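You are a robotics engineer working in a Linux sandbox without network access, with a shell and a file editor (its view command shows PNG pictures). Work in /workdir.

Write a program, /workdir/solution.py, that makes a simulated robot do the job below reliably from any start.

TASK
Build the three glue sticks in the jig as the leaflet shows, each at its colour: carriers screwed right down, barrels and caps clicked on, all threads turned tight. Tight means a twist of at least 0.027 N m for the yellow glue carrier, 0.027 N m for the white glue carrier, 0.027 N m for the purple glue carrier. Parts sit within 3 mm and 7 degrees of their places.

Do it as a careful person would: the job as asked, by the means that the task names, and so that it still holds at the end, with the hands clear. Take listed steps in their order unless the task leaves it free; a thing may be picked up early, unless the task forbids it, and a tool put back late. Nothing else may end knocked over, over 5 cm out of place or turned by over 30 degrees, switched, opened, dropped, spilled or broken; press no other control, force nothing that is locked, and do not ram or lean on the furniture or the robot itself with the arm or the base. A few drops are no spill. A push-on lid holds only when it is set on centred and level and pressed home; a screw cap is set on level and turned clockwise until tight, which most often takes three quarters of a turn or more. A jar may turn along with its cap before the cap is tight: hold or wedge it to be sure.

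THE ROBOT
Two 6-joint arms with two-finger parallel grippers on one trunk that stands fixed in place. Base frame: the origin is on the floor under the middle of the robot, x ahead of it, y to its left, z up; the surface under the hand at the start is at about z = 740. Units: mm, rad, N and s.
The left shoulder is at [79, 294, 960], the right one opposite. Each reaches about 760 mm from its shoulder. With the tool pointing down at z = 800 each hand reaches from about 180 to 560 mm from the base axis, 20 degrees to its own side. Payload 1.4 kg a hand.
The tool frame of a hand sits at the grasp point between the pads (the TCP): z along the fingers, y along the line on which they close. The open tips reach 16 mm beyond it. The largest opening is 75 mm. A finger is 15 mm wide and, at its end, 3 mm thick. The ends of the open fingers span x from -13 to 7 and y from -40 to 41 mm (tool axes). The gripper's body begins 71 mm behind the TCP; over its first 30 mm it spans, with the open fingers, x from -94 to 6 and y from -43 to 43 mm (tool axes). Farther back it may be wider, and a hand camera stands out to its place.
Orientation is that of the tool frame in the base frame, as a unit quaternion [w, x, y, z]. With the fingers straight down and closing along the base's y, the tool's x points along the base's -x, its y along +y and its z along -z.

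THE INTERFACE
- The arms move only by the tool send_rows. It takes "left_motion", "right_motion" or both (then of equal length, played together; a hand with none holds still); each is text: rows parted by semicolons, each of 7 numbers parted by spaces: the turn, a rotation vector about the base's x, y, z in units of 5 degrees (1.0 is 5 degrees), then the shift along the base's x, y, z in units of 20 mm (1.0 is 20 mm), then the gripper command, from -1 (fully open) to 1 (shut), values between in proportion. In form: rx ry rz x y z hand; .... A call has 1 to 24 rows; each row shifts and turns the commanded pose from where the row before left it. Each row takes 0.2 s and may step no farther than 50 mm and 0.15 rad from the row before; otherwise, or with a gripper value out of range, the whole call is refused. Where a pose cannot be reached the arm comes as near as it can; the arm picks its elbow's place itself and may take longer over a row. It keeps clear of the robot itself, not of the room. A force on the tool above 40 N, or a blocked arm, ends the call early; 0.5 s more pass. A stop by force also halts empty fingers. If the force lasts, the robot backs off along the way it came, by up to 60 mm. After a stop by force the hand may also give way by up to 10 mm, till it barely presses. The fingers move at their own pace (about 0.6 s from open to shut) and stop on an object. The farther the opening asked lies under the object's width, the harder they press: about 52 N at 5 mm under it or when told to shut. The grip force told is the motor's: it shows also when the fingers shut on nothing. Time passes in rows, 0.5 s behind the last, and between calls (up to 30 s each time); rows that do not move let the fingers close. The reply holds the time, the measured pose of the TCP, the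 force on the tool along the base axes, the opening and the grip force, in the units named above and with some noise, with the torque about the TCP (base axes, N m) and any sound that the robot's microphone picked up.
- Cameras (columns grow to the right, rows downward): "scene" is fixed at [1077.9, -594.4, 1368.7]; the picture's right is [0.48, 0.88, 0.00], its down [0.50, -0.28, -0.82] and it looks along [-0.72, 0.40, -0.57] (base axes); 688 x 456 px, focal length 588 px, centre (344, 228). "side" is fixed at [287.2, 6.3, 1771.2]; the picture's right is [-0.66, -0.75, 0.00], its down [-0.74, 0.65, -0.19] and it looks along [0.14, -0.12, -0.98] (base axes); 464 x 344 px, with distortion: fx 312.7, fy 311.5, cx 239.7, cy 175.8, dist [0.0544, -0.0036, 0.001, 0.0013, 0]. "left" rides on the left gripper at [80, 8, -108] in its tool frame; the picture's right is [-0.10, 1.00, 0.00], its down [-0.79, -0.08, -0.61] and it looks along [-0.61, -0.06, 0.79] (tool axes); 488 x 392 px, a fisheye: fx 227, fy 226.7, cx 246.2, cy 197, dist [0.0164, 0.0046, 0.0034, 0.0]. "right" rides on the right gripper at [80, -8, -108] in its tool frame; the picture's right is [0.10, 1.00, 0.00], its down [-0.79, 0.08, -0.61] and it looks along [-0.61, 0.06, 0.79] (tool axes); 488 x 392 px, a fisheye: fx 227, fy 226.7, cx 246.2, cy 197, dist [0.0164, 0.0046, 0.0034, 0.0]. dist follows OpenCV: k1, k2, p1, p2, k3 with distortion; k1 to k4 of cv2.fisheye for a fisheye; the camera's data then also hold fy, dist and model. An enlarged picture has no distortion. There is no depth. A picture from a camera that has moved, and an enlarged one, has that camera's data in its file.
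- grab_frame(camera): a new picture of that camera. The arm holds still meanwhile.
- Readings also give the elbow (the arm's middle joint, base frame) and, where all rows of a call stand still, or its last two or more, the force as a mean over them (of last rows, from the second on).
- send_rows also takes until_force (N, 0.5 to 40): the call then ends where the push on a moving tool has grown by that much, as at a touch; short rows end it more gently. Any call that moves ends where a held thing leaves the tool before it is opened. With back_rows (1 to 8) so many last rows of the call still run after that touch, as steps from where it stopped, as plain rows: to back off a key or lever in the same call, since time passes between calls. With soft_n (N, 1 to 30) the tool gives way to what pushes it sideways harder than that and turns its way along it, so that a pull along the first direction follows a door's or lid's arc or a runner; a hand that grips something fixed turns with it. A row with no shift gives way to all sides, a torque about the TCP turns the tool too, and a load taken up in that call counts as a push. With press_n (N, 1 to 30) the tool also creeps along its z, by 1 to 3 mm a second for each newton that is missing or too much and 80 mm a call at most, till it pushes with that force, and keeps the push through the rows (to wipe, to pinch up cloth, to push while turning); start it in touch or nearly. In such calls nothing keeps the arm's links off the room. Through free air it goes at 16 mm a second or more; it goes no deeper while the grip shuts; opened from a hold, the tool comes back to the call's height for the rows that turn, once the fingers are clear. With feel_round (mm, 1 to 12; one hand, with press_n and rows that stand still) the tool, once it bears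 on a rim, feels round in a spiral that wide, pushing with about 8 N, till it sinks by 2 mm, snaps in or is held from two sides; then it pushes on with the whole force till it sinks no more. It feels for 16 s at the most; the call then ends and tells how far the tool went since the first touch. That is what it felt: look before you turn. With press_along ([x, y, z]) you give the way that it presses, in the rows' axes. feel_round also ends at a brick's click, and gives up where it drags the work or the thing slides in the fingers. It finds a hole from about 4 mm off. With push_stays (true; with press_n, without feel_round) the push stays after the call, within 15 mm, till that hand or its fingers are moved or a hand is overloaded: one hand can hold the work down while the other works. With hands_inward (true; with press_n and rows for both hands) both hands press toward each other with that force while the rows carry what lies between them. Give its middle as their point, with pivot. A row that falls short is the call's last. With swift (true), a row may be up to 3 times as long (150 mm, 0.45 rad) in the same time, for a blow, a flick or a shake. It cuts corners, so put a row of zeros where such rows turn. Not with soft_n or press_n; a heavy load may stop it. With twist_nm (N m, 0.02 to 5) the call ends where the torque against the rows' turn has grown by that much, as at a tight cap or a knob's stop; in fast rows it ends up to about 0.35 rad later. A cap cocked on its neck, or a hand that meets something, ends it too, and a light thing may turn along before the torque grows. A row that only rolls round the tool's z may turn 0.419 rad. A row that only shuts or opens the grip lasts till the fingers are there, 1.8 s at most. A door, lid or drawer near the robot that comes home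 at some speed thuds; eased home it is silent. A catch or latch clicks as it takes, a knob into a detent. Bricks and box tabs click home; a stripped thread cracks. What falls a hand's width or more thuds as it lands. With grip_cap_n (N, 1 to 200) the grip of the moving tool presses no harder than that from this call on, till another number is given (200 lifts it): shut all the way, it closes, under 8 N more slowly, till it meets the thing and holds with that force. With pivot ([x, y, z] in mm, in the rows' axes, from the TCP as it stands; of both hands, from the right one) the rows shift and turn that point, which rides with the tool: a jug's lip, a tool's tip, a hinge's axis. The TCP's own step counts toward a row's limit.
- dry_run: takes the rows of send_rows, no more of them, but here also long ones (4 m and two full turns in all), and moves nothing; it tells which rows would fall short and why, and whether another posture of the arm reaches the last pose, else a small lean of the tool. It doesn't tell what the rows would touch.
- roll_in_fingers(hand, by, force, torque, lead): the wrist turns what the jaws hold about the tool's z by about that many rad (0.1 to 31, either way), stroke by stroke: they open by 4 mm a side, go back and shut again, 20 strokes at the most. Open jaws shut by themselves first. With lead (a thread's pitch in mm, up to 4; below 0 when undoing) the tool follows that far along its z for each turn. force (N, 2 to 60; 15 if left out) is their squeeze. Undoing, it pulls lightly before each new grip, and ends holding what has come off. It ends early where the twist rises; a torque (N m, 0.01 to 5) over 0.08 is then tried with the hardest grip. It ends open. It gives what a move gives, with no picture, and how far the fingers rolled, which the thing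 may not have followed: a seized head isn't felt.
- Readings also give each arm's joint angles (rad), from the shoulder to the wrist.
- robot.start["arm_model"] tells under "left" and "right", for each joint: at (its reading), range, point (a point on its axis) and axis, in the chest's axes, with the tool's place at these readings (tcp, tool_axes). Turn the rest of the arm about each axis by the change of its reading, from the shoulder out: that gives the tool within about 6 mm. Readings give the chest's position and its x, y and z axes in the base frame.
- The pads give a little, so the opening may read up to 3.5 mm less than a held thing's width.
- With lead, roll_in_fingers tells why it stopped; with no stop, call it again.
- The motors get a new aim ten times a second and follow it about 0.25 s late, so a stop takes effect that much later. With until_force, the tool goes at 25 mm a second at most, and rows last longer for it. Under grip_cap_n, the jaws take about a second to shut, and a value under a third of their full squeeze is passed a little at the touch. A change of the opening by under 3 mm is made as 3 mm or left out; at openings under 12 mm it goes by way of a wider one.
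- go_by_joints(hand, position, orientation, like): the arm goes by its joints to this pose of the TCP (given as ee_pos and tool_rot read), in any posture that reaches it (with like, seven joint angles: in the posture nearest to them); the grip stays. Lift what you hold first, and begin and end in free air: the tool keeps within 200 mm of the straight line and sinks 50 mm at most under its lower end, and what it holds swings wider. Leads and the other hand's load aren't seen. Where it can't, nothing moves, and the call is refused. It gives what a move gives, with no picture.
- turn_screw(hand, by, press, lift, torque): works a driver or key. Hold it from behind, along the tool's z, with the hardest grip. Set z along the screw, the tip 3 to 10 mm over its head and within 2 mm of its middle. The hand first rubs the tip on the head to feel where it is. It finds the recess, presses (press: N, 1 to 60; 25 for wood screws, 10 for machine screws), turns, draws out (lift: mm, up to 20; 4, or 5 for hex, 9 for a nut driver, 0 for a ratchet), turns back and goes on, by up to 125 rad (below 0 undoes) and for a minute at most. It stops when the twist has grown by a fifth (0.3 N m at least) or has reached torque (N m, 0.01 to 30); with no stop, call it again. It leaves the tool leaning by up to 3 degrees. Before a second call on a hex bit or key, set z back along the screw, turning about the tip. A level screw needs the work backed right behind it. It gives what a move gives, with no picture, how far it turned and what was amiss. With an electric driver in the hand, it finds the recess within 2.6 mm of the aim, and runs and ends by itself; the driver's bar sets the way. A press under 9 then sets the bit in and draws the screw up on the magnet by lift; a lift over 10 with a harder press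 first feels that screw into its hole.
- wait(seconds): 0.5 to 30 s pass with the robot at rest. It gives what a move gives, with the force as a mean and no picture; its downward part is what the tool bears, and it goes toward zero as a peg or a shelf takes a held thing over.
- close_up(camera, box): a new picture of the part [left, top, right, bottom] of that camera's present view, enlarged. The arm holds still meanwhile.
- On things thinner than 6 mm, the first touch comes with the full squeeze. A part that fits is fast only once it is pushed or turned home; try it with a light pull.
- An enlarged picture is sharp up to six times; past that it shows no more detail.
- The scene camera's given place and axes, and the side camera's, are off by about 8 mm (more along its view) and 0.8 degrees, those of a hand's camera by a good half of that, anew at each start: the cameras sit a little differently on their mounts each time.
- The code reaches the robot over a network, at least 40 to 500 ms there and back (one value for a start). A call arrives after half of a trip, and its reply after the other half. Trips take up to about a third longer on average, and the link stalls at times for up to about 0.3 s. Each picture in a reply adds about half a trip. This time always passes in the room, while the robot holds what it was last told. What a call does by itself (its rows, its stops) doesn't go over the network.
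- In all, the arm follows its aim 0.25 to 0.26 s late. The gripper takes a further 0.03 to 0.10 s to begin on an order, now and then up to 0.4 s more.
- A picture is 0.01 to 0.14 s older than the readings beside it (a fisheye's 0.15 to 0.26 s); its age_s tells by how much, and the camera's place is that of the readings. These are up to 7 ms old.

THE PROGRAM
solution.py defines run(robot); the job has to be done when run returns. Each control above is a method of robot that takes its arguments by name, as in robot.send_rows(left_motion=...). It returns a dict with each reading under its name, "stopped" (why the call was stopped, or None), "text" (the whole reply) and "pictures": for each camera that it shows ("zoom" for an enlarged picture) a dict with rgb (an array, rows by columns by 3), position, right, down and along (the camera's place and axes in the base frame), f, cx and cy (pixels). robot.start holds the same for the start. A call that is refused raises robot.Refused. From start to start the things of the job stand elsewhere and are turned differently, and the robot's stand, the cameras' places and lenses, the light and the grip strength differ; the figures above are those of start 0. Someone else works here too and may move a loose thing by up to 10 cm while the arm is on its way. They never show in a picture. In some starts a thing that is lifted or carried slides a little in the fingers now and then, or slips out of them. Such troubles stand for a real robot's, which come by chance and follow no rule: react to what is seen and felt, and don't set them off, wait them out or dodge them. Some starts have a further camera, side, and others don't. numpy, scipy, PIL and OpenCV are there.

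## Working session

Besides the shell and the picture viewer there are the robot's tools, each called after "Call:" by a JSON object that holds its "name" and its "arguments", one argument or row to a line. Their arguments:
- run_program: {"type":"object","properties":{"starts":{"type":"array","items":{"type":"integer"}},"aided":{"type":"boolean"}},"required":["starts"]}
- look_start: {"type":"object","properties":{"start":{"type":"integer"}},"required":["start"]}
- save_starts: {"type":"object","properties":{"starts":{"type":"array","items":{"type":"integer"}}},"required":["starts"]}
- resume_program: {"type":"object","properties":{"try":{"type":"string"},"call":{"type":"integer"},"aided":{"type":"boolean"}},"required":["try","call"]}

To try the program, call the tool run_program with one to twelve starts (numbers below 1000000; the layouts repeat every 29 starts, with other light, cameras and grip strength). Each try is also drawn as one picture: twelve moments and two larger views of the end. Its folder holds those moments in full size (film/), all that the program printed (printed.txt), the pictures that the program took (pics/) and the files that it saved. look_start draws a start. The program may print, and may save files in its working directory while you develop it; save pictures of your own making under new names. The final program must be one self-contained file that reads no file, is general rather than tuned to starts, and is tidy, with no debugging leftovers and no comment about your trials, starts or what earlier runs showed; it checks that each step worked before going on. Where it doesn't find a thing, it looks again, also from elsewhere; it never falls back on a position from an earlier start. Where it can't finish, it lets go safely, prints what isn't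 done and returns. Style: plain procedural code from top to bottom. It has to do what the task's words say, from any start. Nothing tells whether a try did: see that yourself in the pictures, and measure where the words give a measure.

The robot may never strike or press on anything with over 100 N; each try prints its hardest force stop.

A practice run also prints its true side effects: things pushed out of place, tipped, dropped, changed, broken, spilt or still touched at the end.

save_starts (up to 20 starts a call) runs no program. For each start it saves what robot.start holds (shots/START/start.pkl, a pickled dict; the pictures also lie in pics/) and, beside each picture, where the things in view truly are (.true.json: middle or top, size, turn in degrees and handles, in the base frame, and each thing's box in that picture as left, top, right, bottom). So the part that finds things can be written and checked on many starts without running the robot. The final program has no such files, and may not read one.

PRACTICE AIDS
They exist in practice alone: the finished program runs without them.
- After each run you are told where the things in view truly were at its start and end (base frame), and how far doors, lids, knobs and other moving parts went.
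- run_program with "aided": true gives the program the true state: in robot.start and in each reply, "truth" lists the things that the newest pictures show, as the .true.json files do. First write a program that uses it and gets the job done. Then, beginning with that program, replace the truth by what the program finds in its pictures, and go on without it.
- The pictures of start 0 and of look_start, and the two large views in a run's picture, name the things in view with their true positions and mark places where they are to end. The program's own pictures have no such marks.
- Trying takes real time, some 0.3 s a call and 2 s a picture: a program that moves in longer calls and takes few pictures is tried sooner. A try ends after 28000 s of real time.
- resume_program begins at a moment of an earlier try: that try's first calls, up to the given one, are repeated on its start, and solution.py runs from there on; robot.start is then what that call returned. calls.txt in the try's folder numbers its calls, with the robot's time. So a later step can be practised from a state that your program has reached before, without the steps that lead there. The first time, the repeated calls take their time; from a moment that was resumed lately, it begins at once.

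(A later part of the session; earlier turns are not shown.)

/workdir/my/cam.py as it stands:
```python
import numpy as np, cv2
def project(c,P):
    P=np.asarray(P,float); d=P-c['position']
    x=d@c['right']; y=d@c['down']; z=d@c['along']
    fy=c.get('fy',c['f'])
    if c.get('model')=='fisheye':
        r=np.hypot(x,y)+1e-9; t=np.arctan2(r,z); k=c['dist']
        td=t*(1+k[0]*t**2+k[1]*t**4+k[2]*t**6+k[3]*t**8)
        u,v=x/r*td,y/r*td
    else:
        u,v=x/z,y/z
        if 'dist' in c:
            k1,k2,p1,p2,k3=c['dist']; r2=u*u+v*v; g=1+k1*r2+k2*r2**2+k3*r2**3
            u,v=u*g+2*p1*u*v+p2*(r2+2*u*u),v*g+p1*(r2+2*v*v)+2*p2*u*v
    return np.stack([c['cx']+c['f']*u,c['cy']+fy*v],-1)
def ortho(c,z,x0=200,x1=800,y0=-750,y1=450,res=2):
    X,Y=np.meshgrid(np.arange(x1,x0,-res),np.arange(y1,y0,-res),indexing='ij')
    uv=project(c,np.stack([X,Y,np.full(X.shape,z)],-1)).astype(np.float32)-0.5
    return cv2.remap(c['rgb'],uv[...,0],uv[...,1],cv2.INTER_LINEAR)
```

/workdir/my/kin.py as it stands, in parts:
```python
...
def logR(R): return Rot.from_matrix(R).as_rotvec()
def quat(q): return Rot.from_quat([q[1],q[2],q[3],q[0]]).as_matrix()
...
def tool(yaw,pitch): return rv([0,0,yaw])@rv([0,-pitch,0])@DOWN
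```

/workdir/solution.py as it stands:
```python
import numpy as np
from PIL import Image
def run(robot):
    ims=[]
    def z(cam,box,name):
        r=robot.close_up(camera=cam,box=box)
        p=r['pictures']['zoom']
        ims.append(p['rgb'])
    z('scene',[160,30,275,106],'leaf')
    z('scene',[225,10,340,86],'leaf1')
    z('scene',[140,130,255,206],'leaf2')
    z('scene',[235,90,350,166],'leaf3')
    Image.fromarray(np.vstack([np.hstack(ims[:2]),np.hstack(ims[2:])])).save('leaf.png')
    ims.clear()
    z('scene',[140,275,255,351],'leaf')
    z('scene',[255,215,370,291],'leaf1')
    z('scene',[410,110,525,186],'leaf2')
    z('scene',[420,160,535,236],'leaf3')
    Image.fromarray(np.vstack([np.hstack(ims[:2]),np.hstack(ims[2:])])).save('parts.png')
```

View /workdir/my/a.png

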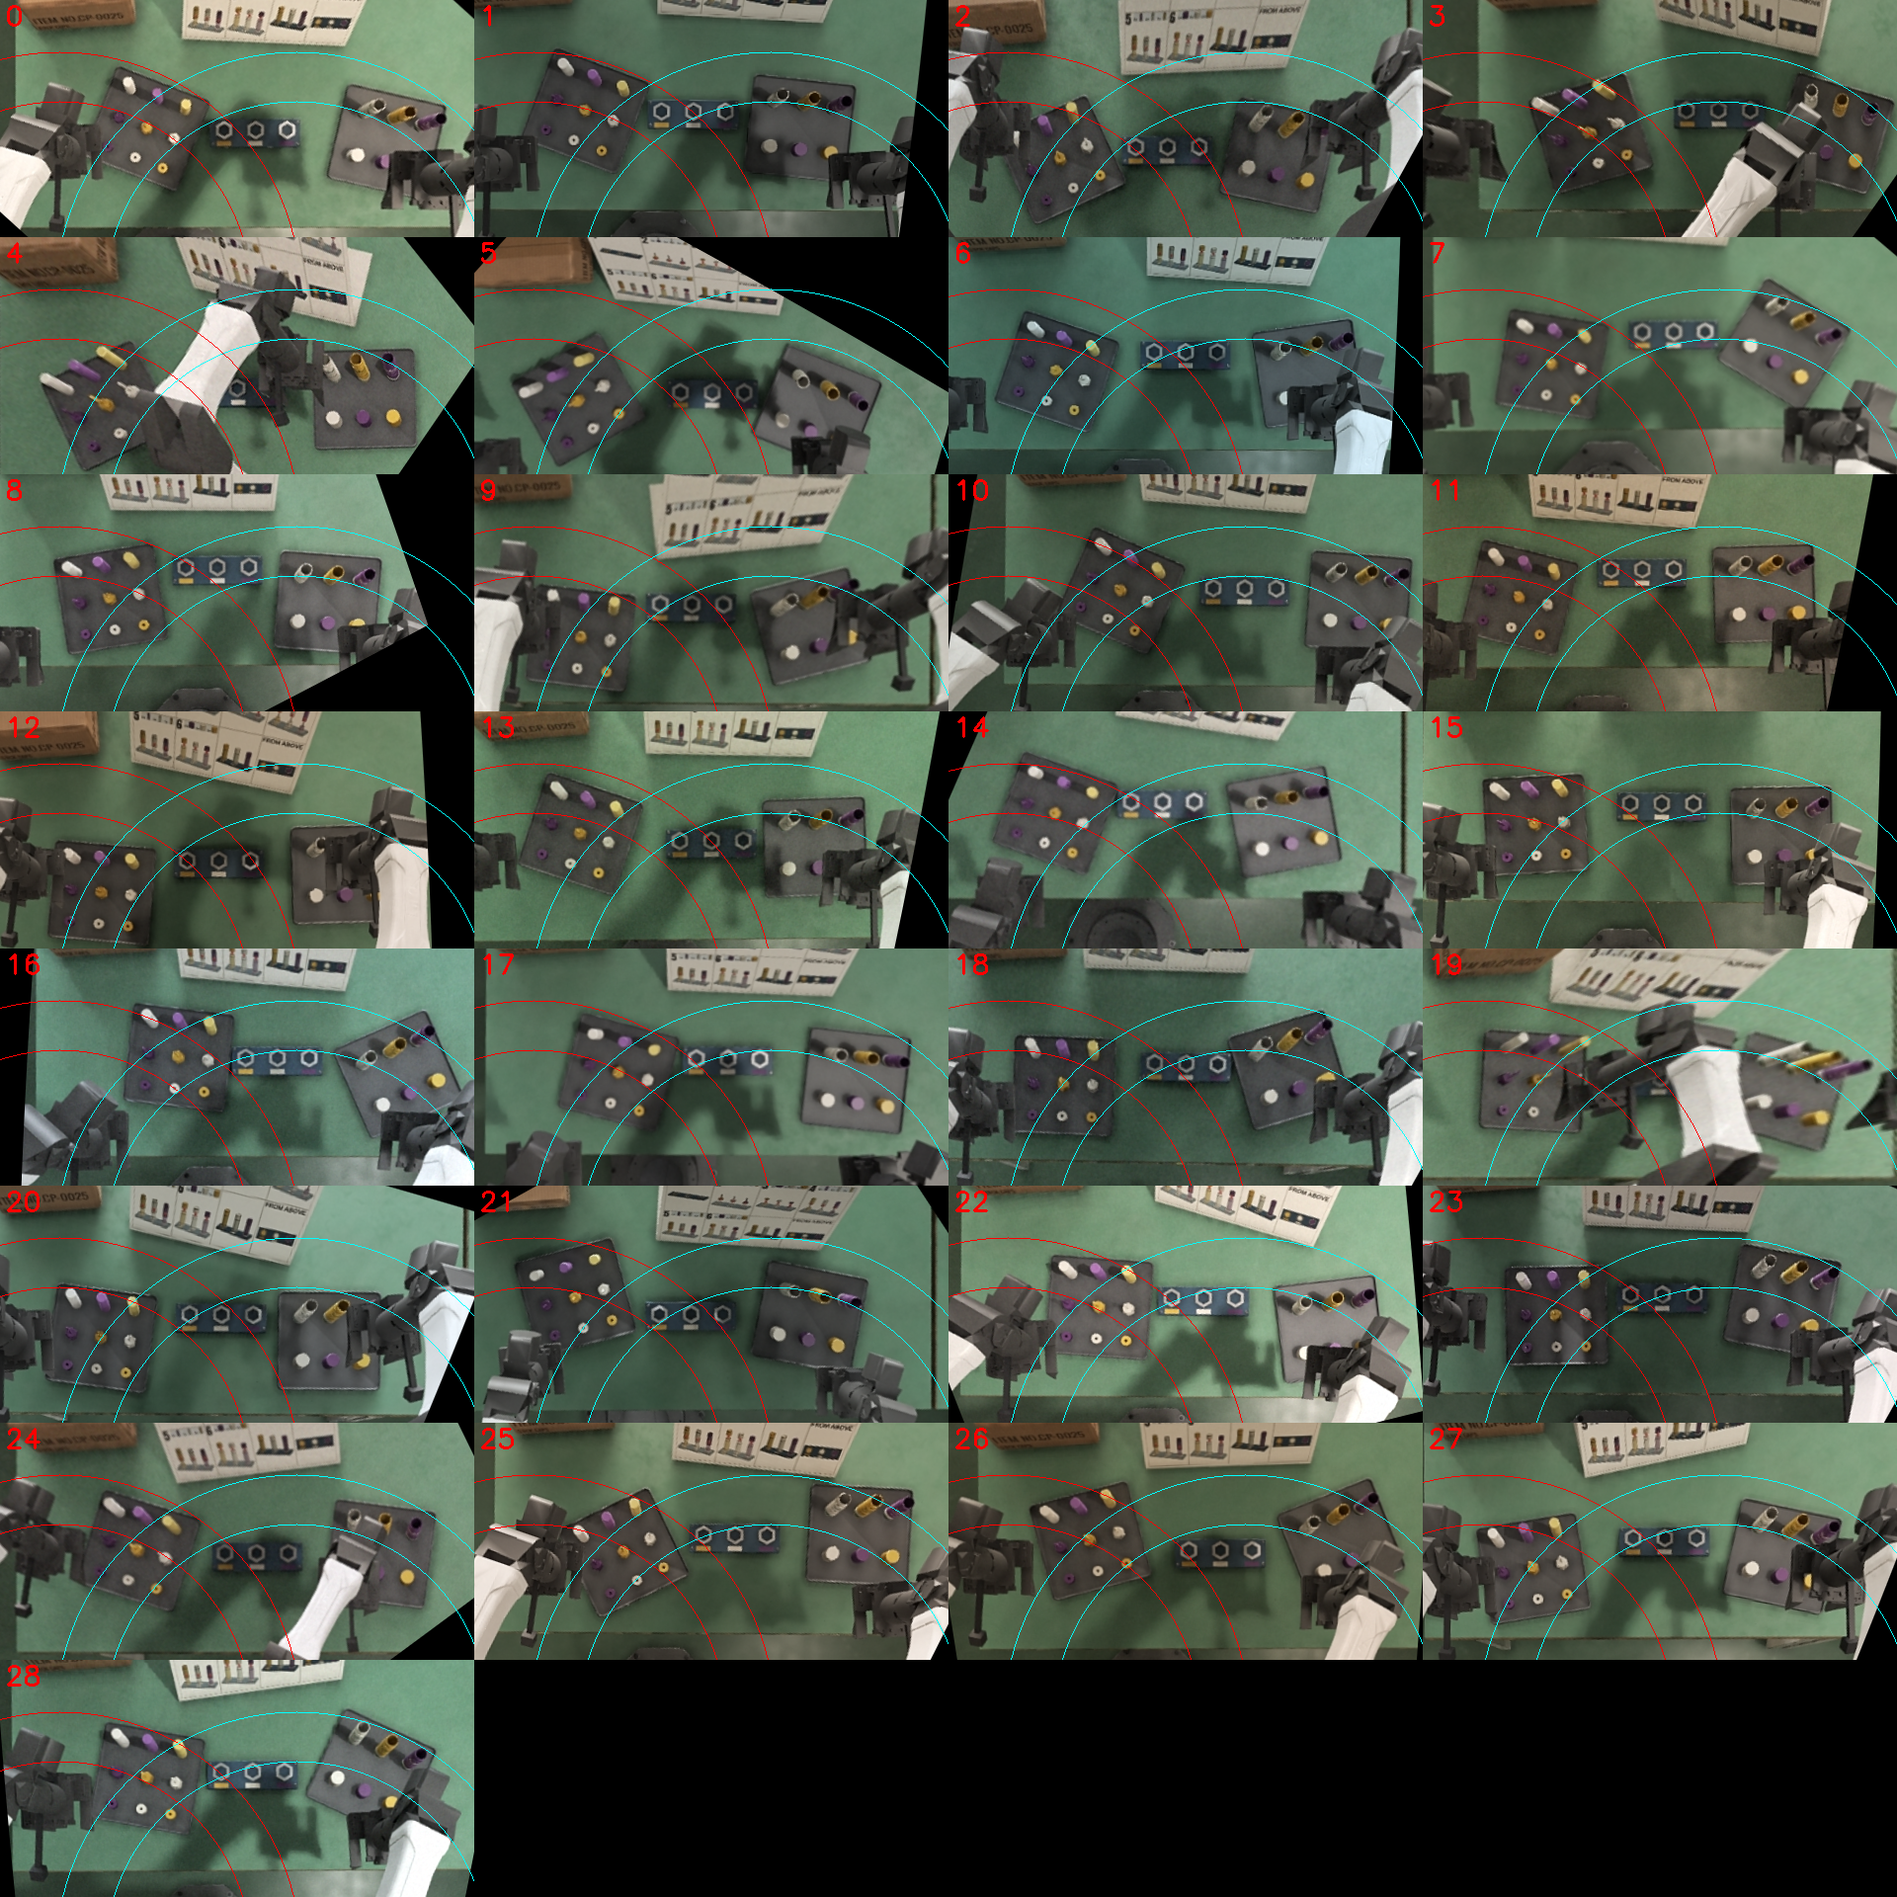

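```bash
cd /workdir; cat > my/base.py <<'E'
import pickle, time
LOG=[]
class Rec:
    def __init__(s,robot): s.r=robot; s.start=robot.start; s.Refused=robot.Refused; LOG.append(('start',{},robot.start))
    def __getattr__(s,n):
        def f(**k):
            r=getattr(s.r,n)(**k); LOG.append((n,k,r)); return r
        return f
def dump(): pickle.dump(LOG,open('log.pkl','wb'))
np.set_printoptions(precision=2,suppress=True,linewidth=200)
def rowtext(rows): return '; '.join(' '.join('%.5f'%v for v in r) for r in rows)
def steps(p0,R0,p1,R1,g,mm=30,rad=0.1,n=None):
    w=logR(R1@R0.T); d=p1-p0
    n=n or int(max(1,np.ceil(np.linalg.norm(d)/mm),np.ceil(np.linalg.norm(w)/rad)))
    return [list(np.degrees(w)/5/n)+list(d/20/n)+[g]]*n
E
cat > my/e1.py <<'E'
def run(robot):
    robot=Rec(robot)
    try: body(robot)
    finally: dump()
def body(robot):
    r=robot.start
    h='right'
    cp=np.array(r[h+'_ee_pos']); cR=quat(r[h+'_tool_rot'])
    def go(p,R,g=-1,n=None,still=0,**k):
        nonlocal cp,cR
        rows=steps(cp,cR,np.array(p,float),R,g,n=n)+[[0]*6+[g]]*still
        t=time.time()
        r=robot.send_rows(**{h+'_motion':rowtext(rows)},**k)
        cp,cR=np.array(p,float),R
        print('cmd',cp,'err',np.array(r[h+'_ee_pos'])-cp,np.degrees(logR(quat(r[h+'_tool_rot'])@cR.T)),'F',r[h+'_ft_force'],r['time_s'],r['stopped'],list(r.get('pictures',{})),round(time.time()-t,2))
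        return r
    R=tool(np.radians(12),np.radians(30))
    r=go([420,-220,900],R)
    print(r['text'])
    t=time.time(); r=robot.grab_frame(camera=h); print(r['text'],time.time()-t)
    for i in range(3): go(cp,R)
    r=go([440,-215,830],R)
    r=robot.grab_frame(camera=h)
    t=time.time();r=robot.close_up(camera=h,box=[146,117,346,277]); print(r['text'],time.time()-t,{k:v for k,v in r['pictures']['zoom'].items() if k!='rgb'})
    r=robot.close_up(camera=h,box=[46,17,246,177]); print(r['text'],{k:v for k,v in r['pictures']['zoom'].items() if k!='rgb'})
    for ax in range(3):
        for s in (1,-1,1):
            for i in range(8):
                go(cp+np.eye(3)[ax]*s*1.0,R)
            print()
    r=go(cp,R,g=1,still=4)
    r=robot.grab_frame(camera=h)
    r=robot.close_up(camera=h,box=[146,117,346,277])
    r=go(cp,R,g=0,still=4)
    r=robot.grab_frame(camera=h)
    r=robot.close_up(camera=h,box=[146,117,346,277])
    r=robot.close_up(camera='scene',box=[250,150,450,300])
    print(robot.dry_run(right_motion='0 0 0 10 0 0 0'))
E
cat my/kin.py my/cam.py my/base.py my/e1.py > solution.py
```

```text
(no output)
```

Call:
{"name": "run_program", "arguments": {
  "starts": [0],
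  "aided": true
}}

```text
start 0: the program ran to its end; ended at 72 s after 89 calls; force stops 0; side effects: none; picture: runs/006_start0/film.png
truly, at the start (base frame, mm): yellow twist knob middle [476.0, 78.0, 774.0], turned -111.0 degrees; yellow glue core middle [523.0, -21.0, 778.0], turned -111.0 degrees; white twist knob middle [449.0, 8.0, 774.0], turned -111.0 degrees; white glue core middle [578.0, 118.0, 778.0], turned -111.0 degrees; purple twist knob middle [503.0, 147.0, 774.0], turned -111.0 degrees; purple glue core middle [550.0, 49.0, 778.0], turned -111.0 degrees; yellow glue carrier middle [374.0, 37.0, 750.0], turned -111.0 degrees; yellow stick barrel middle [500.0, -552.0, 786.0], turned -103.0 degrees; yellow sample cap middle [371.0, -599.0, 758.0], turned -103.0 degrees; white glue carrier middle [401.0, 107.0, 750.0], turned -111.0 degrees; white stick barrel middle [516.0, -479.0, 786.0], turned -103.0 degrees; white sample cap middle [404.0, -453.0, 758.0], turned -103.0 degrees; purple glue carrier middle [429.0, 177.0, 750.0], turned -111.0 degrees; purple stick barrel middle [483.0, -625.0, 786.0], turned -103.0 degrees; purple sample cap middle [388.0, -526.0, 758.0], turned -103.0 degrees; kitting tray middle [476.0, 78.0, 745.0], turned -111.0 degrees
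truly, at the end (base frame, mm): yellow twist knob middle [476.0, 78.0, 774.0], turned -111.0 degrees; yellow glue core middle [523.0, -21.0, 778.0], turned -111.0 degrees; white twist knob middle [449.0, 8.0, 774.0], turned -111.0 degrees; white glue core middle [578.0, 118.0, 778.0], turned -111.0 degrees; purple twist knob middle [503.0, 147.0, 774.0], turned -111.0 degrees; purple glue core middle [550.0, 49.0, 778.0], turned -111.0 degrees; yellow glue carrier middle [374.0, 37.0, 750.0], turned -111.0 degrees; yellow stick barrel middle [500.0, -552.0, 786.0], turned -103.0 degrees; yellow sample cap middle [371.0, -599.0, 758.0], turned -103.0 degrees; white glue carrier middle [401.0, 107.0, 750.0], turned -111.0 degrees; white stick barrel middle [516.0, -479.0, 786.0], turned -103.0 degrees; white sample cap middle [404.0, -453.0, 758.0], turned -103.0 degrees; purple glue carrier middle [429.0, 177.0, 750.0], turned -111.0 degrees; purple stick barrel middle [483.0, -625.0, 786.0], turned -103.0 degrees; purple sample cap middle [388.0, -526.0, 758.0], turned -103.0 degrees; kitting tray middle [476.0, 78.0, 745.0], turned -111.0 degrees
 0.1] 71.3 None [] 1.08
{'stopped': None, 'text': 'every row is in reach', 'every row is in reach': '', 'truth': [{'name': 'yellow twist knob', 'centre': [476.0, 78.0, 774.0], 'size': [27.0, 31.0, 61.0], 'yaw': -111.0, 'tilt': 0, 'foot_top_z': [744.0, 805.0]}, {'name': 'yellow glue core', 'centre': [523.0, -21.0, 778.0], 'size': [24.0, 24.0, 68.0], 'yaw': -111.0, 'tilt': 0, 'foot_top_z': [744.0, 812.0]}, {'name': 'white twist knob', 'centre': [449.0, 8.0, 774.0], 'size': [27.0, 31.0, 61.0], 'yaw': -111.0, 'tilt': 0, 'foot_top_z': [744.0, 805.0]}, {'name': 'white glue core', 'centre': [578.0, 118.0, 778.0], 'size': [24.0, 24.0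, 68.0], 'yaw': -111.0, 'tilt': 0, 'foot_top_z': [744.0, 812.0]}, {'name': 'purple twist knob', 'centre': [503.0, 147.0, 774.0], 'size': [27.0, 31.0, 61.0], 'yaw': -111.0, 'tilt': 0, 'foot_top_z': [744.0, 805.0]}, {'name': 'purple glue core', 'centre': [550.0, 49.0, 778.0], 'size': [24.0, 24.0, 68.0], 'yaw': -111.0, 'tilt': 0, 'foot_top_z': [744.0, 812.0]}, {'name': 'yellow glue carrier', 'centre': [374.0, 37.0, 750.0], 'size': [25.0, 25.0, 12.0], 'yaw': -111.0, 'tilt': 0, 'foot_top_z': [744.0, 756.0]}, {'name': 'yellow stick barrel', 'centre': [500.0, -552.0, 786.0], 'size': [31.0, 31.0, 84.0], 'yaw': -103.0, 'tilt': 0, 'foot_top_z': [744.0, 828.0]}, {'name': 'yellow sample cap', 'centre': [371.0, -599.0, 758.0], 'size': [33.0, 33.0, 29.0], 'yaw': -103.0, 'tilt': 0, 'foot_top_z': [744.0, 773.0]}, {'name': 'white glue carrier', 'centre': [401.0, 107.0, 750.0], 'size': [25.0, 25.0, 12.0], 'yaw': -111.0, 'tilt': 0, 'foot_top_z': [744.0, 756.0]}, {'name': 'white stick barrel', 'centre': [516.0, -479.0, 786.0], 'size': [31.0, 31.0, 84.0], 'yaw': -103.0, 'tilt': 0, 'foot_top_z': [744.0, 828.0]}, {'name': 'white sample cap', 'centre': [404.0, -453.0, 758.0], 'size': [33.0, 33.0, 29.0], 'yaw': -103.0, 'tilt': 0, 'foot_top_z': [744.0, 773.0]}, {'name': 'purple glue carrier', 'centre': [429.0, 177.0, 750.0], 'size': [25.0, 25.0, 12.0], 'yaw': -111.0, 'tilt': 0, 'foot_top_z': [744.0, 756.0]}, {'name': 'purple stick barrel', 'centre': [483.0, -625.0, 786.0], 'size': [31.0, 31.0, 84.0], 'yaw': -103.0, 'tilt': 0, 'foot_top_z': [744.0, 828.0]}, {'name': 'purple sample cap', 'centre': [388.0, -526.0, 758.0], 'size': [33.0, 33.0, 29.0], 'yaw': -103.0, 'tilt': 0, 'foot_top_z': [744.0, 773.0]}, {'name': 'kitting tray', 'centre': [476.0, 78.0, 745.0], 'size': [260.0, 250.0, 11.0], 'yaw': -111.0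, 'tilt': 0, 'foot_top_z': [740.0, 751.0]}], 'pictures': {}}
```

```bash
cd /workdir; cut -c1-420 runs/006_start0/printed.txt | head -150; ls runs/006_start0/pics
```

```text
cmd [ 420. -220.  900.] err [0.2 1.9 0.2] [-0.22 -0.08 -0.06] F [-1.6, -1.1, 0.7] 2.6 None [] 1.36
time_s: 2.6
left_ee_pos: [337.4, 205.4, 959.2]
left_tool_rot: [0.0, 0.003, 1.0, 0.002]
left_ft_force: [-0.5, -0.4, -0.8]
left_torque: [-0.04, 0.02, 0.0]
left_opening: 75.0
left_finger_force: 0.1
left_joint angles: [0.288, 0.243, 0.0, 1.635, 1.264, 1.574, 0.284]
left_elbow: [140.0, 275.9, 1215.9]
right_ee_pos: [420.2, -218.1, 900.2]
right_tool_rot: [0.258, -0.101, 0.961, 0.025]
right_ft_force: [-1.6, -1.1, 0.7]
right_torque: [-0.03, 0.04, 0.13]
right_opening: 75.0
right_finger_force: 0.1
right_joint angles: [0.229, 0.122, 0.0, 2.059, 0.435, 1.585, 0.014]
right_elbow: [111.0, -288.2, 1222.0]
right joints allow a turn about the tool's z of: [2.094, -2.094]
chest position: [-0.1, 0.1, 960.0]
chest axes: [[1.0, 0.0, 0.0], [0.0, 1.0, 0.0], [0.0, 0.0, 1.0]]
taken 0.9263622760772705
cmd [ 420. -220.  900.] err [0.  0.8 0. ] [-0.22 -0.08 -0.06] F [-2.4, 0.3, 0.1] 3.6 None [] 0.45
cmd [ 420. -220.  900.] err [0.1 0.8 0. ] [-0.22 -0.08 -0.06] F [-2.0, -0.5, -0.5] 4.4 None [] 0.42
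cmd [ 420. -220.  900.] err [0.1 0.8 0. ] [-0.22 -0.08 -0.06] F [-1.7, -0.6, -0.9] 5.2 None [] 0.43
cmd [ 440. -215.  830.] err [0.4 0.5 2.4] [-0.22 -0.08 -0.06] F [0.0, -0.5, 1.8] 6.5 None [] 0.92
2.19 times; it has an f, cx and cy of its own 0.6716880798339844 {'position': array([ 321.6, -247.7,  885.9]), 'right': array([-0.29,  0.96, -0.05]), 'down': array([0.35, 0.16, 0.92]), 'along': array([ 0.89,  0.25, -0.38]), 'f': 497.1, 'cx': 244.4, 'cy': 243.8, 'age_s': 0.189}
1.00 times; it has an f, cx and cy of its own {'position': array([ 321.6, -247.7,  885.9]), 'right': array([-0.29,  0.96, -0.05]), 'down': array([0.35, 0.16, 0.92]), 'along': array([ 0.89,  0.25, -0.38]), 'f': 227.7, 'cx': 488.1, 'cy': 488.1, 'age_s': 0.212}
cmd [ 441. -215.  830.] err [-0.7 -0.1  1.3] [-0.23  0.03 -0.06] F [-1.7, -1.0, 0.3] 7.9 None [] 0.47
cmd [ 442. -215.  830.] err [-0.5  0.1  1.3] [-0.23  0.03 -0.06] F [-4.6, 0.0, 1.1] 8.7 None [] 0.46
cmd [ 443. -215.  830.] err [0.1 0.5 1.2] [-0.22 -0.08 -0.06] F [-4.1, -0.7, 0.3] 9.5 None [] 0.44
cmd [ 444. -215.  830.] err [-0.8  0.5  1.3] [-0.22 -0.08 -0.06] F [-3.0, -0.6, 0.0] 10.3 None [] 0.43
cmd [ 445. -215.  830.] err [-0.3  0.3  0.9] [-0.22 -0.08 -0.06] F [-4.3, 0.6, 0.9] 11.2 None [] 0.66
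cmd [ 446. -215.  830.] err [0.1 0.5 1.5] [-0.18 -0.22 -0.16] F [-2.1, -1.4, 1.1] 12.0 None [] 0.44
cmd [ 447. -215.  830.] err [0.7 0.6 1.1] [-0.18 -0.22 -0.16] F [-1.7, 1.1, 0.1] 12.9 None [] 0.41
cmd [ 448. -215.  830.] err [-0.2  0.6  1.2] [-0.18 -0.22 -0.16] F [-2.0, -0.4, 1.2] 13.7 None [] 0.42

cmd [ 447. -215.  830.] err [0.8 0.6 1.2] [-0.18 -0.22 -0.16] F [-2.0, -0.1, 1.0] 14.6 None [] 0.43
cmd [ 446. -215.  830.] err [0.5 0.3 0.4] [-0.19 -0.08 -0.17] F [1.1, 0.6, 0.0] 15.4 None [] 0.41
cmd [ 445. -215.  830.] err [-0.6 -0.4 -0.2] [-0.21  0.14 -0.17] F [2.3, 1.8, -1.3] 16.2 None [] 0.73
cmd [ 444. -215.  830.] err [-1.2 -0.6 -0.6] [-0.24  0.14 -0.06] F [2.5, 0.8, 0.1] 17.0 None [] 0.41
cmd [ 443. -215.  830.] err [-0.2 -0.6 -0.5] [-0.26  0.25 -0.05] F [2.2, 0.5, -0.5] 17.9 None [] 0.42
cmd [ 442. -215.  830.] err [-0.9 -0.6 -0.6] [-0.26  0.25 -0.05] F [2.4, -0.3, -0.4] 18.7 None [] 0.41
cmd [ 441. -215.  830.] err [-1.4 -0.3 -0.1] [-0.26  0.25 -0.05] F [4.0, 0.4, 0.0] 19.5 None [] 0.4
cmd [ 440. -215.  830.] err [-0.8 -0.1 -0.1] [-0.27  0.36 -0.05] F [3.5, 0.4, -0.1] 20.3 None [] 0.42

cmd [ 441. -215.  830.] err [-2.1 -0.4 -0.1] [-0.27  0.36 -0.05] F [-0.6, 0.0, 0.0] 21.2 None [] 0.43
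cmd [ 442. -215.  830.] err [-0.9 -0.2  0.2] [-0.24  0.14 -0.06] F [-5.0, 0.4, 0.2] 22.0 None [] 0.74
cmd [ 443. -215.  830.] err [-1.1  0.1  0.5] [-0.12  0.04 -0.03] F [-1.0, 0.2, -2.5] 22.8 None [] 0.44
cmd [ 444. -215.  830.] err [-0.7  0.3  0.4] [-0.12  0.04 -0.03] F [-2.0, 0.0, -0.5] 23.6 None [] 0.4
cmd [ 445. -215.  830.] err [0.  0.8 0.1] [-0.22 -0.08 -0.06] F [-5.2, -0.2, 1.4] 24.4 None [] 0.39
cmd [ 446. -215.  830.] err [0.5 0.5 0.9] [-0.19 -0.11 -0.16] F [-2.5, -0.4, 0.6] 25.3 None [] 0.42
cmd [ 447. -215.  830.] err [-0.6  0.2  0.4] [-0.22 -0.08 -0.06] F [-1.9, -0.2, 0.0] 26.1 None [] 0.39
cmd [ 448. -215.  830.] err [0.  0.6 0.8] [-0.19 -0.08 -0.17] F [-1.9, -0.7, 0.5] 26.9 None [] 0.44

cmd [ 448. -214.  830.] err [0.1 0.4 1.3] [-0.22 -0.11 -0.05] F [-1.6, -0.6, -0.1] 27.7 None [] 0.64
cmd [ 448. -213.  830.] err [ 0.1 -0.5  1.2] [-0.11 -0.1  -0.02] F [-1.3, -1.1, 0.8] 28.6 None [] 0.39
cmd [ 448. -212.  830.] err [-0.4 -0.6  0.4] [-0.15  0.04  0.08] F [-2.4, -0.4, -0.4] 29.4 None [] 0.42
cmd [ 448. -211.  830.] err [0.3 0.  1. ] [-0.14 -0.1   0.09] F [-0.3, -0.9, -0.1] 30.2 None [] 0.43
cmd [ 448. -210.  830.] err [-0.4  0.5  0.2] [-0.07  0.02  0.23] F [-0.3, -0.5, 0.3] 31.0 None [] 0.47
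cmd [ 448. -209.  830.] err [0.  0.6 0.5] [-0.07  0.02  0.23] F [-2.0, -0.8, 0.5] 31.8 None [] 0.46
cmd [ 448. -208.  830.] err [-0.1  0.5  0.4] [-0.06 -0.09  0.23] F [-3.0, -0.9, -1.2] 32.7 None [] 0.42
cmd [ 448. -207.  830.] err [0.6 1.  0.9] [ 0.02 -0.08  0.37] F [-3.2, -1.3, 0.2] 33.5 None [] 0.69

cmd [ 448. -208.  830.] err [0.4 1.1 0.5] [ 0.05 -0.08  0.26] F [0.5, 0.4, 0.4] 34.3 None [] 0.41
cmd [ 448. -209.  830.] err [-1.   1.  -0.9] [-0.04  0.05  0.11] F [2.1, -0.2, -0.1] 35.1 None [] 0.4
cmd [ 448. -210.  830.] err [-1.2  1.2 -1.1] [-0.05  0.16  0.11] F [2.5, 1.2, -0.4] 36.0 None [] 0.41
cmd [ 448. -211.  830.] err [-1.4  1.  -0.8] [-0.13  0.15 -0.03] F [2.3, 1.2, -0.5] 36.8 None [] 0.42
cmd [ 448. -212.  830.] err [-0.6  0.6 -0.8] [-0.12  0.04 -0.03] F [-0.2, 0.0, -0.5] 37.6 None [] 0.4
cmd [ 448. -213.  830.] err [-0.7  0.7 -0.8] [-0.23  0.03 -0.06] F [0.6, 0.6, -0.7] 38.5 None [] 0.42
cmd [ 448. -214.  830.] err [-0.4  0.1 -0.6] [-0.2   0.03 -0.17] F [1.8, 1.2, -1.2] 39.4 None [] 0.72
cmd [ 448. -215.  830.] err [-0.4  1.1 -0.6] [-0.2   0.03 -0.17] F [1.6, 1.2, -1.1] 40.2 None [] 0.42

cmd [ 448. -214.  830.] err [-0.2  0.6 -0.4] [-0.23  0.03 -0.06] F [-0.6, 0.4, -1.7] 41.0 None [] 0.44
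cmd [ 448. -213.  830.] err [-0.1  0.4 -0.1] [-0.23  0.03 -0.06] F [-1.2, -1.2, -2.3] 41.9 None [] 0.45
cmd [ 448. -212.  830.] err [ 0.2  0.2 -0.1] [-0.15  0.04  0.08] F [-4.2, -1.1, 1.2] 42.7 None [] 0.45
cmd [ 448. -211.  830.] err [0.2 0.4 0.2] [-0.15  0.04  0.08] F [-5.4, -2.0, 1.4] 43.6 None [] 0.44
cmd [ 448. -210.  830.] err [0.4 0.1 0.4] [-0.15  0.04  0.08] F [-2.8, -1.6, 0.6] 44.4 None [] 0.63
cmd [ 448. -209.  830.] err [0.4 0.7 0.5] [-0.07  0.02  0.23] F [-1.5, -1.1, 0.8] 45.2 None [] 0.44
cmd [ 448. -208.  830.] err [1.  0.8 1. ] [-0.06 -0.09  0.23] F [-2.2, -1.5, 0.1] 46.0 None [] 0.4
cmd [ 448. -207.  830.] err [0.7 1.1 0.8] [-0.06 -0.09  0.23] F [0.7, 0.1, -0.9] 46.9 None [] 0.41

cmd [ 448. -207.  831.] err [1.1 1.3 0.2] [ 0.02 -0.08  0.37] F [0.7, 0.2, -0.9] 47.7 None [] 0.4
cmd [ 448. -207.  832.] err [ 0.4  0.7 -0.3] [-0.07  0.02  0.23] F [-0.7, -0.4, -1.8] 48.5 None [] 0.39
cmd [ 448. -207.  833.] err [0.7 0.9 0.5] [ 0.08 -0.08  0.15] F [4.5, 0.7, -1.7] 49.3 None [] 0.42
cmd [ 448. -207.  834.] err [ 0.5  1.  -0.7] [-0.07  0.02  0.23] F [2.5, 0.9, -0.4] 50.2 None [] 0.61
cmd [ 448. -207.  835.] err [-0.2  0.7 -0.2] [-0.04  0.05  0.11] F [1.4, 1.2, -2.7] 51.0 None [] 0.43
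cmd [ 448. -207.  836.] err [-0.1  1.1 -0.2] [-0.07  0.02  0.23] F [0.4, 0.5, -1.1] 51.8 None [] 0.45
cmd [ 448. -207.  837.] err [ 0.   1.1 -1.2] [-0.07  0.02  0.23] F [0.2, -0.1, -1.8] 52.7 None [] 0.4
cmd [ 448. -207.  838.] err [ 0.7  1.  -0.7] [-0.04  0.05  0.11] F [0.6, -0.5, -1.6] 53.5 None [] 0.44

cmd [ 448. -207.  837.] err [0.6 1.3 0.2] [-0.07  0.02  0.23] F [0.1, -0.2, -0.2] 54.3 None [] 0.46
cmd [ 448. -207.  836.] err [-0.2  0.5  0.1] [-0.07  0.05  0.22] F [1.1, 0.2, 0.6] 55.1 None [] 0.47
cmd [ 448. -207.  835.] err [-0.5  0.8  0.6] [-0.07  0.05  0.22] F [1.6, -0.1, 0.2] 56.0 None [] 0.57
cmd [ 448. -207.  834.] err [-0.7  1.   0.5] [-0.07  0.05  0.22] F [0.5, -0.9, 1.9] 56.8 None [] 0.49
cmd [ 448. -207.  833.] err [-0.7  0.8  0.5] [-0.19  0.15  0.19] F [-2.5, -0.7, 0.4] 57.7 None [] 0.49
cmd [ 448. -207.  832.] err [-0.2  0.7  1.1] [-0.18  0.04  0.19] F [-0.6, -0.8, 0.9] 58.5 None [] 0.48
cmd [ 448. -207.  831.] err [-0.2  0.9  0.5] [-0.18  0.04  0.19] F [3.3, -0.2, -0.1] 59.3 None [] 0.45
cmd [ 448. -207.  830.] err [0.2 0.5 0.8] [-0.18  0.04  0.19] F [-1.4, -0.7, 0.9] 60.1 None [] 0.42

cmd [ 448. -207.  831.] err [-0.6  0.5 -0.3] [-0.19  0.15  0.19] F [-0.2, -0.1, -3.0] 61.0 None [] 0.66
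cmd [ 448. -207.  832.] err [ 0.   0.3 -0.2] [-0.18  0.04  0.19] F [0.0, -0.1, -1.8] 61.8 None [] 0.43
cmd [ 448. -207.  833.] err [1.2 0.1 0.4] [-0.03 -0.09  0.12] F [4.5, 1.9, -2.0] 62.6 None [] 0.41
cmd [ 448. -207.  834.] err [0.6 0.5 0.5] [-0.14 -0.1   0.09] F [2.8, 0.6, 0.0] 63.5 None [] 0.4
cmd [ 448. -207.  835.] err [ 0.2  0.1 -0.1] [-0.04  0.05  0.11] F [-0.3, 0.8, -1.2] 64.3 None [] 0.4
cmd [ 448. -207.  836.] err [ 0.   0.4 -1. ] [-0.04  0.02  0.12] F [0.2, 1.0, -1.7] 65.1 None [] 0.4
cmd [ 448. -207.  837.] err [-0.1  0.6 -0.4] [-0.04  0.02  0.12] F [-3.3, -1.0, -0.2] 66.0 None [] 0.4
cmd [ 448. -207.  838.] err [ 0.2  0.9 -0.6] [-0.04  0.02  0.12] F [0.2, -0.6, -2.1] 66.8 None [] 0.58

cmd [ 448. -207.  838.] err [0.5 0.5 0.2] [ 0.05 -0.08  0.26] F [0.2, 0.1, -0.4] 68.8 None [] 0.98
cmd [ 448. -207.  838.] err [0.5 0.5 0.2] [ 0.05 -0.08  0.26] F [-0.1, -0.2, 0.1] 71.3 None [] 1.08
{'stopped': None, 'text': 'every row is in reach', 'every row is in reach': '', 'truth': [{'name': 'yellow twist knob', 'centre': [476.0, 78.0, 774.0], 'size': [27.0, 31.0, 61.0], 'yaw': -111.0, 'tilt': 0, 'foot_top_z': [744.0, 805.0]}, {'name': 'yellow glue core', 'centre': [523.0, -21.0, 778.0], 'size': [24.0, 24.0, 68.0], 'yaw': -111.0, 'tilt': 0, 'foot_top_z': [744.0, 812.0]}, {'name': 'white twist knob', 'centre
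000_left.json
000_left.png
000_right.json
000_right.png
000_scene.json
000_scene.png
000_side.json
000_side.png
002_right.json
002_right.png
008_right.json
008_right.png
009_zoom.json
009_zoom.png
010_zoom.json
010_zoom.png
095_right.json
095_right.png
096_zoom.json
096_zoom.png
099_right.json
099_right.png
100_zoom.json
100_zoom.png
101_zoom.json
101_zoom.png
```

```bash
cd /workdir; cat > my/tile.py <<'E'
import sys,numpy as np,cv2
from PIL import Image
def tile(ims,out='my/a.png',cols=3,names=None):
    H=max(i.shape[0] for i in ims); W=max(i.shape[1] for i in ims)
    L=[]
    for k,i in enumerate(ims):
        c=np.zeros((H,W,3),np.uint8); c[:i.shape[0],:i.shape[1]]=i[...,:3] if i.ndim==3 else i[...,None]
        if names: cv2.putText(c,str(names[k]),(4,16),0,0.5,(255,60,60),1)
        L.append(c)
    while len(L)%cols: L.append(np.zeros_like(L[0]))
    Image.fromarray(np.vstack([np.hstack(L[i:i+cols]) for i in range(0,len(L),cols)])).save(out)
if __name__=='__main__':
    fs=sys.argv[2:]
    tile([np.array(Image.open(f).convert('RGB')) for f in fs],cols=int(sys.argv[1]),names=[f.split('/')[-1] for f in fs])
E
cd /workdir; P=runs/006_start0/pics; python3 my/tile.py 3 $P/002_right.png $P/008_right.png $P/009_zoom.png $P/010_zoom.png $P/095_right.png $P/096_zoom.png $P/099_right.png $P/100_zoom.png $P/101_zoom.png; cat $P/008_right.json $P/009_zoom.json
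```

```text
{"position": [321.6, -247.7, 885.9], "right": [-0.2882, 0.9562, -0.0509], "down": [0.3517, 0.1552, 0.9231], "along": [0.8907, 0.2481, -0.3811], "f": 227.0, "cx": 246.2, "cy": 197.0, "fy": 226.7, "dist": [0.0164, 0.0046, 0.0034, 0.0], "model": "fisheye", "age_s": 0.209}{"position": [321.6, -247.7, 885.9], "right": [-0.2882, 0.9562, -0.0509], "down": [0.3518, 0.1552, 0.9231], "along": [0.8906, 0.2481, -0.3812], "f": 497.1, "cx": 244.4, "cy": 243.8, "age_s": 0.189}
```

View /workdir/my/a.png

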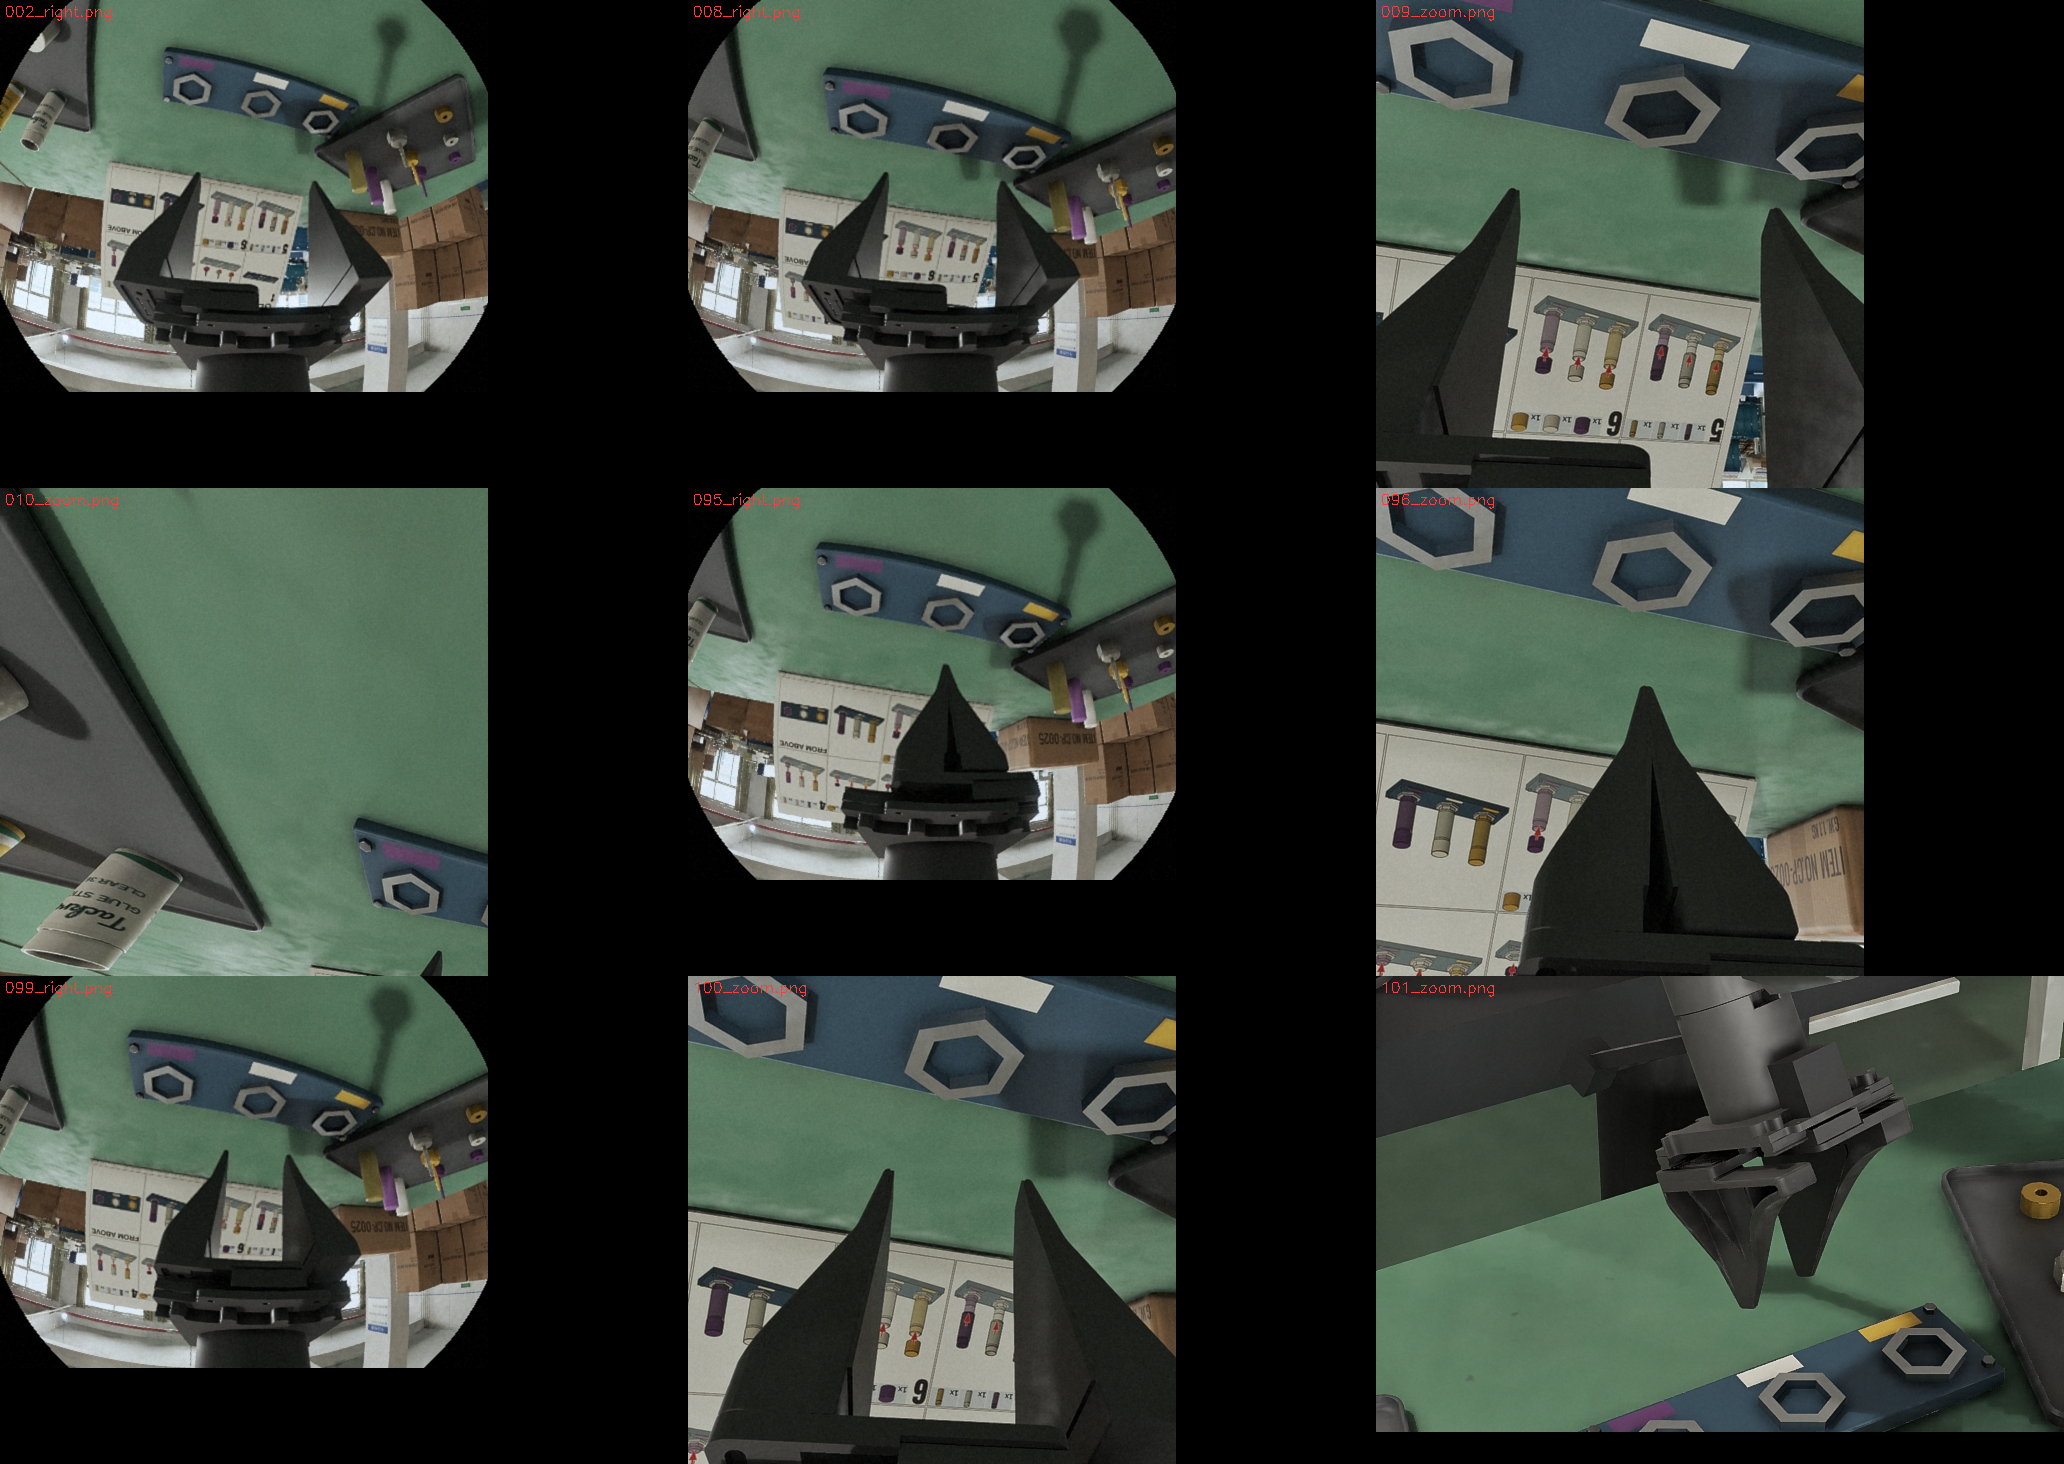

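```bash
cd /workdir; cat >> my/base.py <<'E'
BASE={'left':np.array([60.,300]),'right':np.array([60.,-300])}
class Arm:
    def __init__(s,robot,h):
        s.robot=robot; s.h=h; r=robot.start; s.last=r
        s.cp=np.array(r[h+'_ee_pos']); s.cR=quat(r[h+'_tool_rot']); s.read(r); s.g=1-2*r[h+'_opening']/75
        s.g=float(np.clip(s.g,-1,1))
        if r[h+'_finger_force']>2: s.g=1
    def read(s,r):
        s.last=r; s.p=np.array(r[s.h+'_ee_pos']); s.R=quat(r[s.h+'_tool_rot']); s.F=np.array(r[s.h+'_ft_force']); s.T=np.array(r[s.h+'_torque']); s.op=r[s.h+'_opening']; s.gf=r[s.h+'_finger_force']
    def go(s,p=None,R=None,w=None,n=None,still=0,mm=30,rad=0.1,say=True,**k):
        p=s.cp if p is None else np.array(p,float); R=s.cR if R is None else R
        if w is not None: s.g=float(np.clip(1-2*w/75,-1,1))
        rows=steps(s.cp,s.cR,p,R,s.g,n=n,mm=mm,rad=rad)+[[0]*6+[s.g]]*still
        while rows:
            r=s.robot.send_rows(**{s.h+'_motion':rowtext(rows[:24])},**k); rows=rows[24:]
        s.read(r); s.cp,s.cR=p,R
        if say: print('%6.1f'%r['time_s'],s.h[0],'cmd',s.cp,'err',s.p-s.cp,np.degrees(logR(s.R@s.cR.T)),'F',s.F,'T',s.T,'op',s.op,s.gf,r['stopped'] or '',extra(r))
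        if r['stopped'] or 'press_n' in k or 'soft_n' in k: s.cp,s.cR=s.p.copy(),s.R.copy()
        return r
    def cam(s):
        sg=1 if s.h=='left' else -1
        c=dict(s.robot.cam0[s.h]); 
        return dict(c,position=s.p+s.R@c['tp'],right=s.R@c['tr'],down=s.R@c['td'],along=s.R@c['ta'])
    def zoom(s,P,rad):
        c=s.cam(); u=project(c,P); k=max(41,c['f']*rad/np.linalg.norm(P-c['position']))
        return s.robot.close_up(camera=s.h,box=[int(max(0,u[0]-k)),int(max(0,u[1]-k)),int(min(488,u[0]+k)),int(min(392,u[1]+k))])['pictures']['zoom']
def extra(r): return ' | '.join(l for l in r['text'].split('\n') if not l.startswith(('left_','right_','time_s','chest','right joints','left joints')))
def setup(robot):
    robot=Rec(robot); robot.cam0={}
    for h,sg in (('left',1),('right',-1)):
        a=np.array([-0.6087,-0.0609*sg,0.7911]); a/=np.linalg.norm(a); r=np.array([-0.0995*sg,0.995,0]); r/=np.linalg.norm(r)
        robot.cam0[h]=dict(f=227.,cx=246.2,cy=197.,model='fisheye',dist=[0.0164,0.0046,0.0034,0],tp=np.array([80,8.*sg,-108]),tr=r,td=np.cross(a,r),ta=a)
    return robot
def run(robot):
    robot=setup(robot)
    try: body(robot,Arm(robot,'left'),Arm(robot,'right'))
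    finally: dump()
def radial(h,P): return np.arctan2(P[1]-BASE[h][1],P[0]-BASE[h][0])
def truth(r): return {t['name']:t for t in r['truth']}
E
cat > my/e2.py <<'E'
def body(robot,L,R):
    T=truth(robot.start); D=np.radians
    J=np.array([470,-195,755.])
    for yaw,pitch,dz,dy in ((0,0,60,0),(0,15,60,0),(0,30,60,0),(0,45,60,0),(30,30,60,0),(-30,30,60,0),(0,20,60,80),(0,20,60,-80),(0,20,120,0),(0,20,40,0),(60,5,60,-80),(-60,5,60,-80)):
        P=J+[0,dy,0]
        R.go(P+[0,0,dz],tool(radial('right',P)+D(yaw),D(pitch)),still=2)
        robot.grab_frame(camera='right')
        R.zoom(J,110)
        R.zoom(P,35)
    R.go([400,-400,920],tool(0,D(15)))
    for n in ('white sample cap','purple sample cap','yellow stick barrel'):
        P=np.array(T[n]['centre']); top=T[n]['foot_top_z'][1]
        for pitch in (10,30):
            Q=tool(radial('right',P),D(pitch))
            R.go([P[0],P[1],880],Q)
            R.go([P[0],P[1],top+30],Q,still=2)
            robot.grab_frame(camera='right')
            R.zoom(P,55 if 'barrel' in n else 35)
        R.go([P[0],P[1],880],Q)
    R.go([330,-450,950],tool(0,D(15)))
    for n in ('white glue carrier','purple glue carrier','yellow twist knob','purple twist knob','purple glue core'):
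        P=np.array(T[n]['centre']); top=T[n]['foot_top_z'][1]
        for pitch in (22,35):
            Q=tool(radial('left',P),D(pitch))
            L.go([P[0],P[1],880],Q)
            L.go([P[0],P[1],top+30],Q,still=2)
            robot.grab_frame(camera='left')
            L.zoom(P,35 if 'carrier' in n else 48)
        L.go([P[0],P[1],880],Q)
E
cat my/kin.py my/cam.py my/base.py my/e2.py > solution.py
```

```text
(no output)
```

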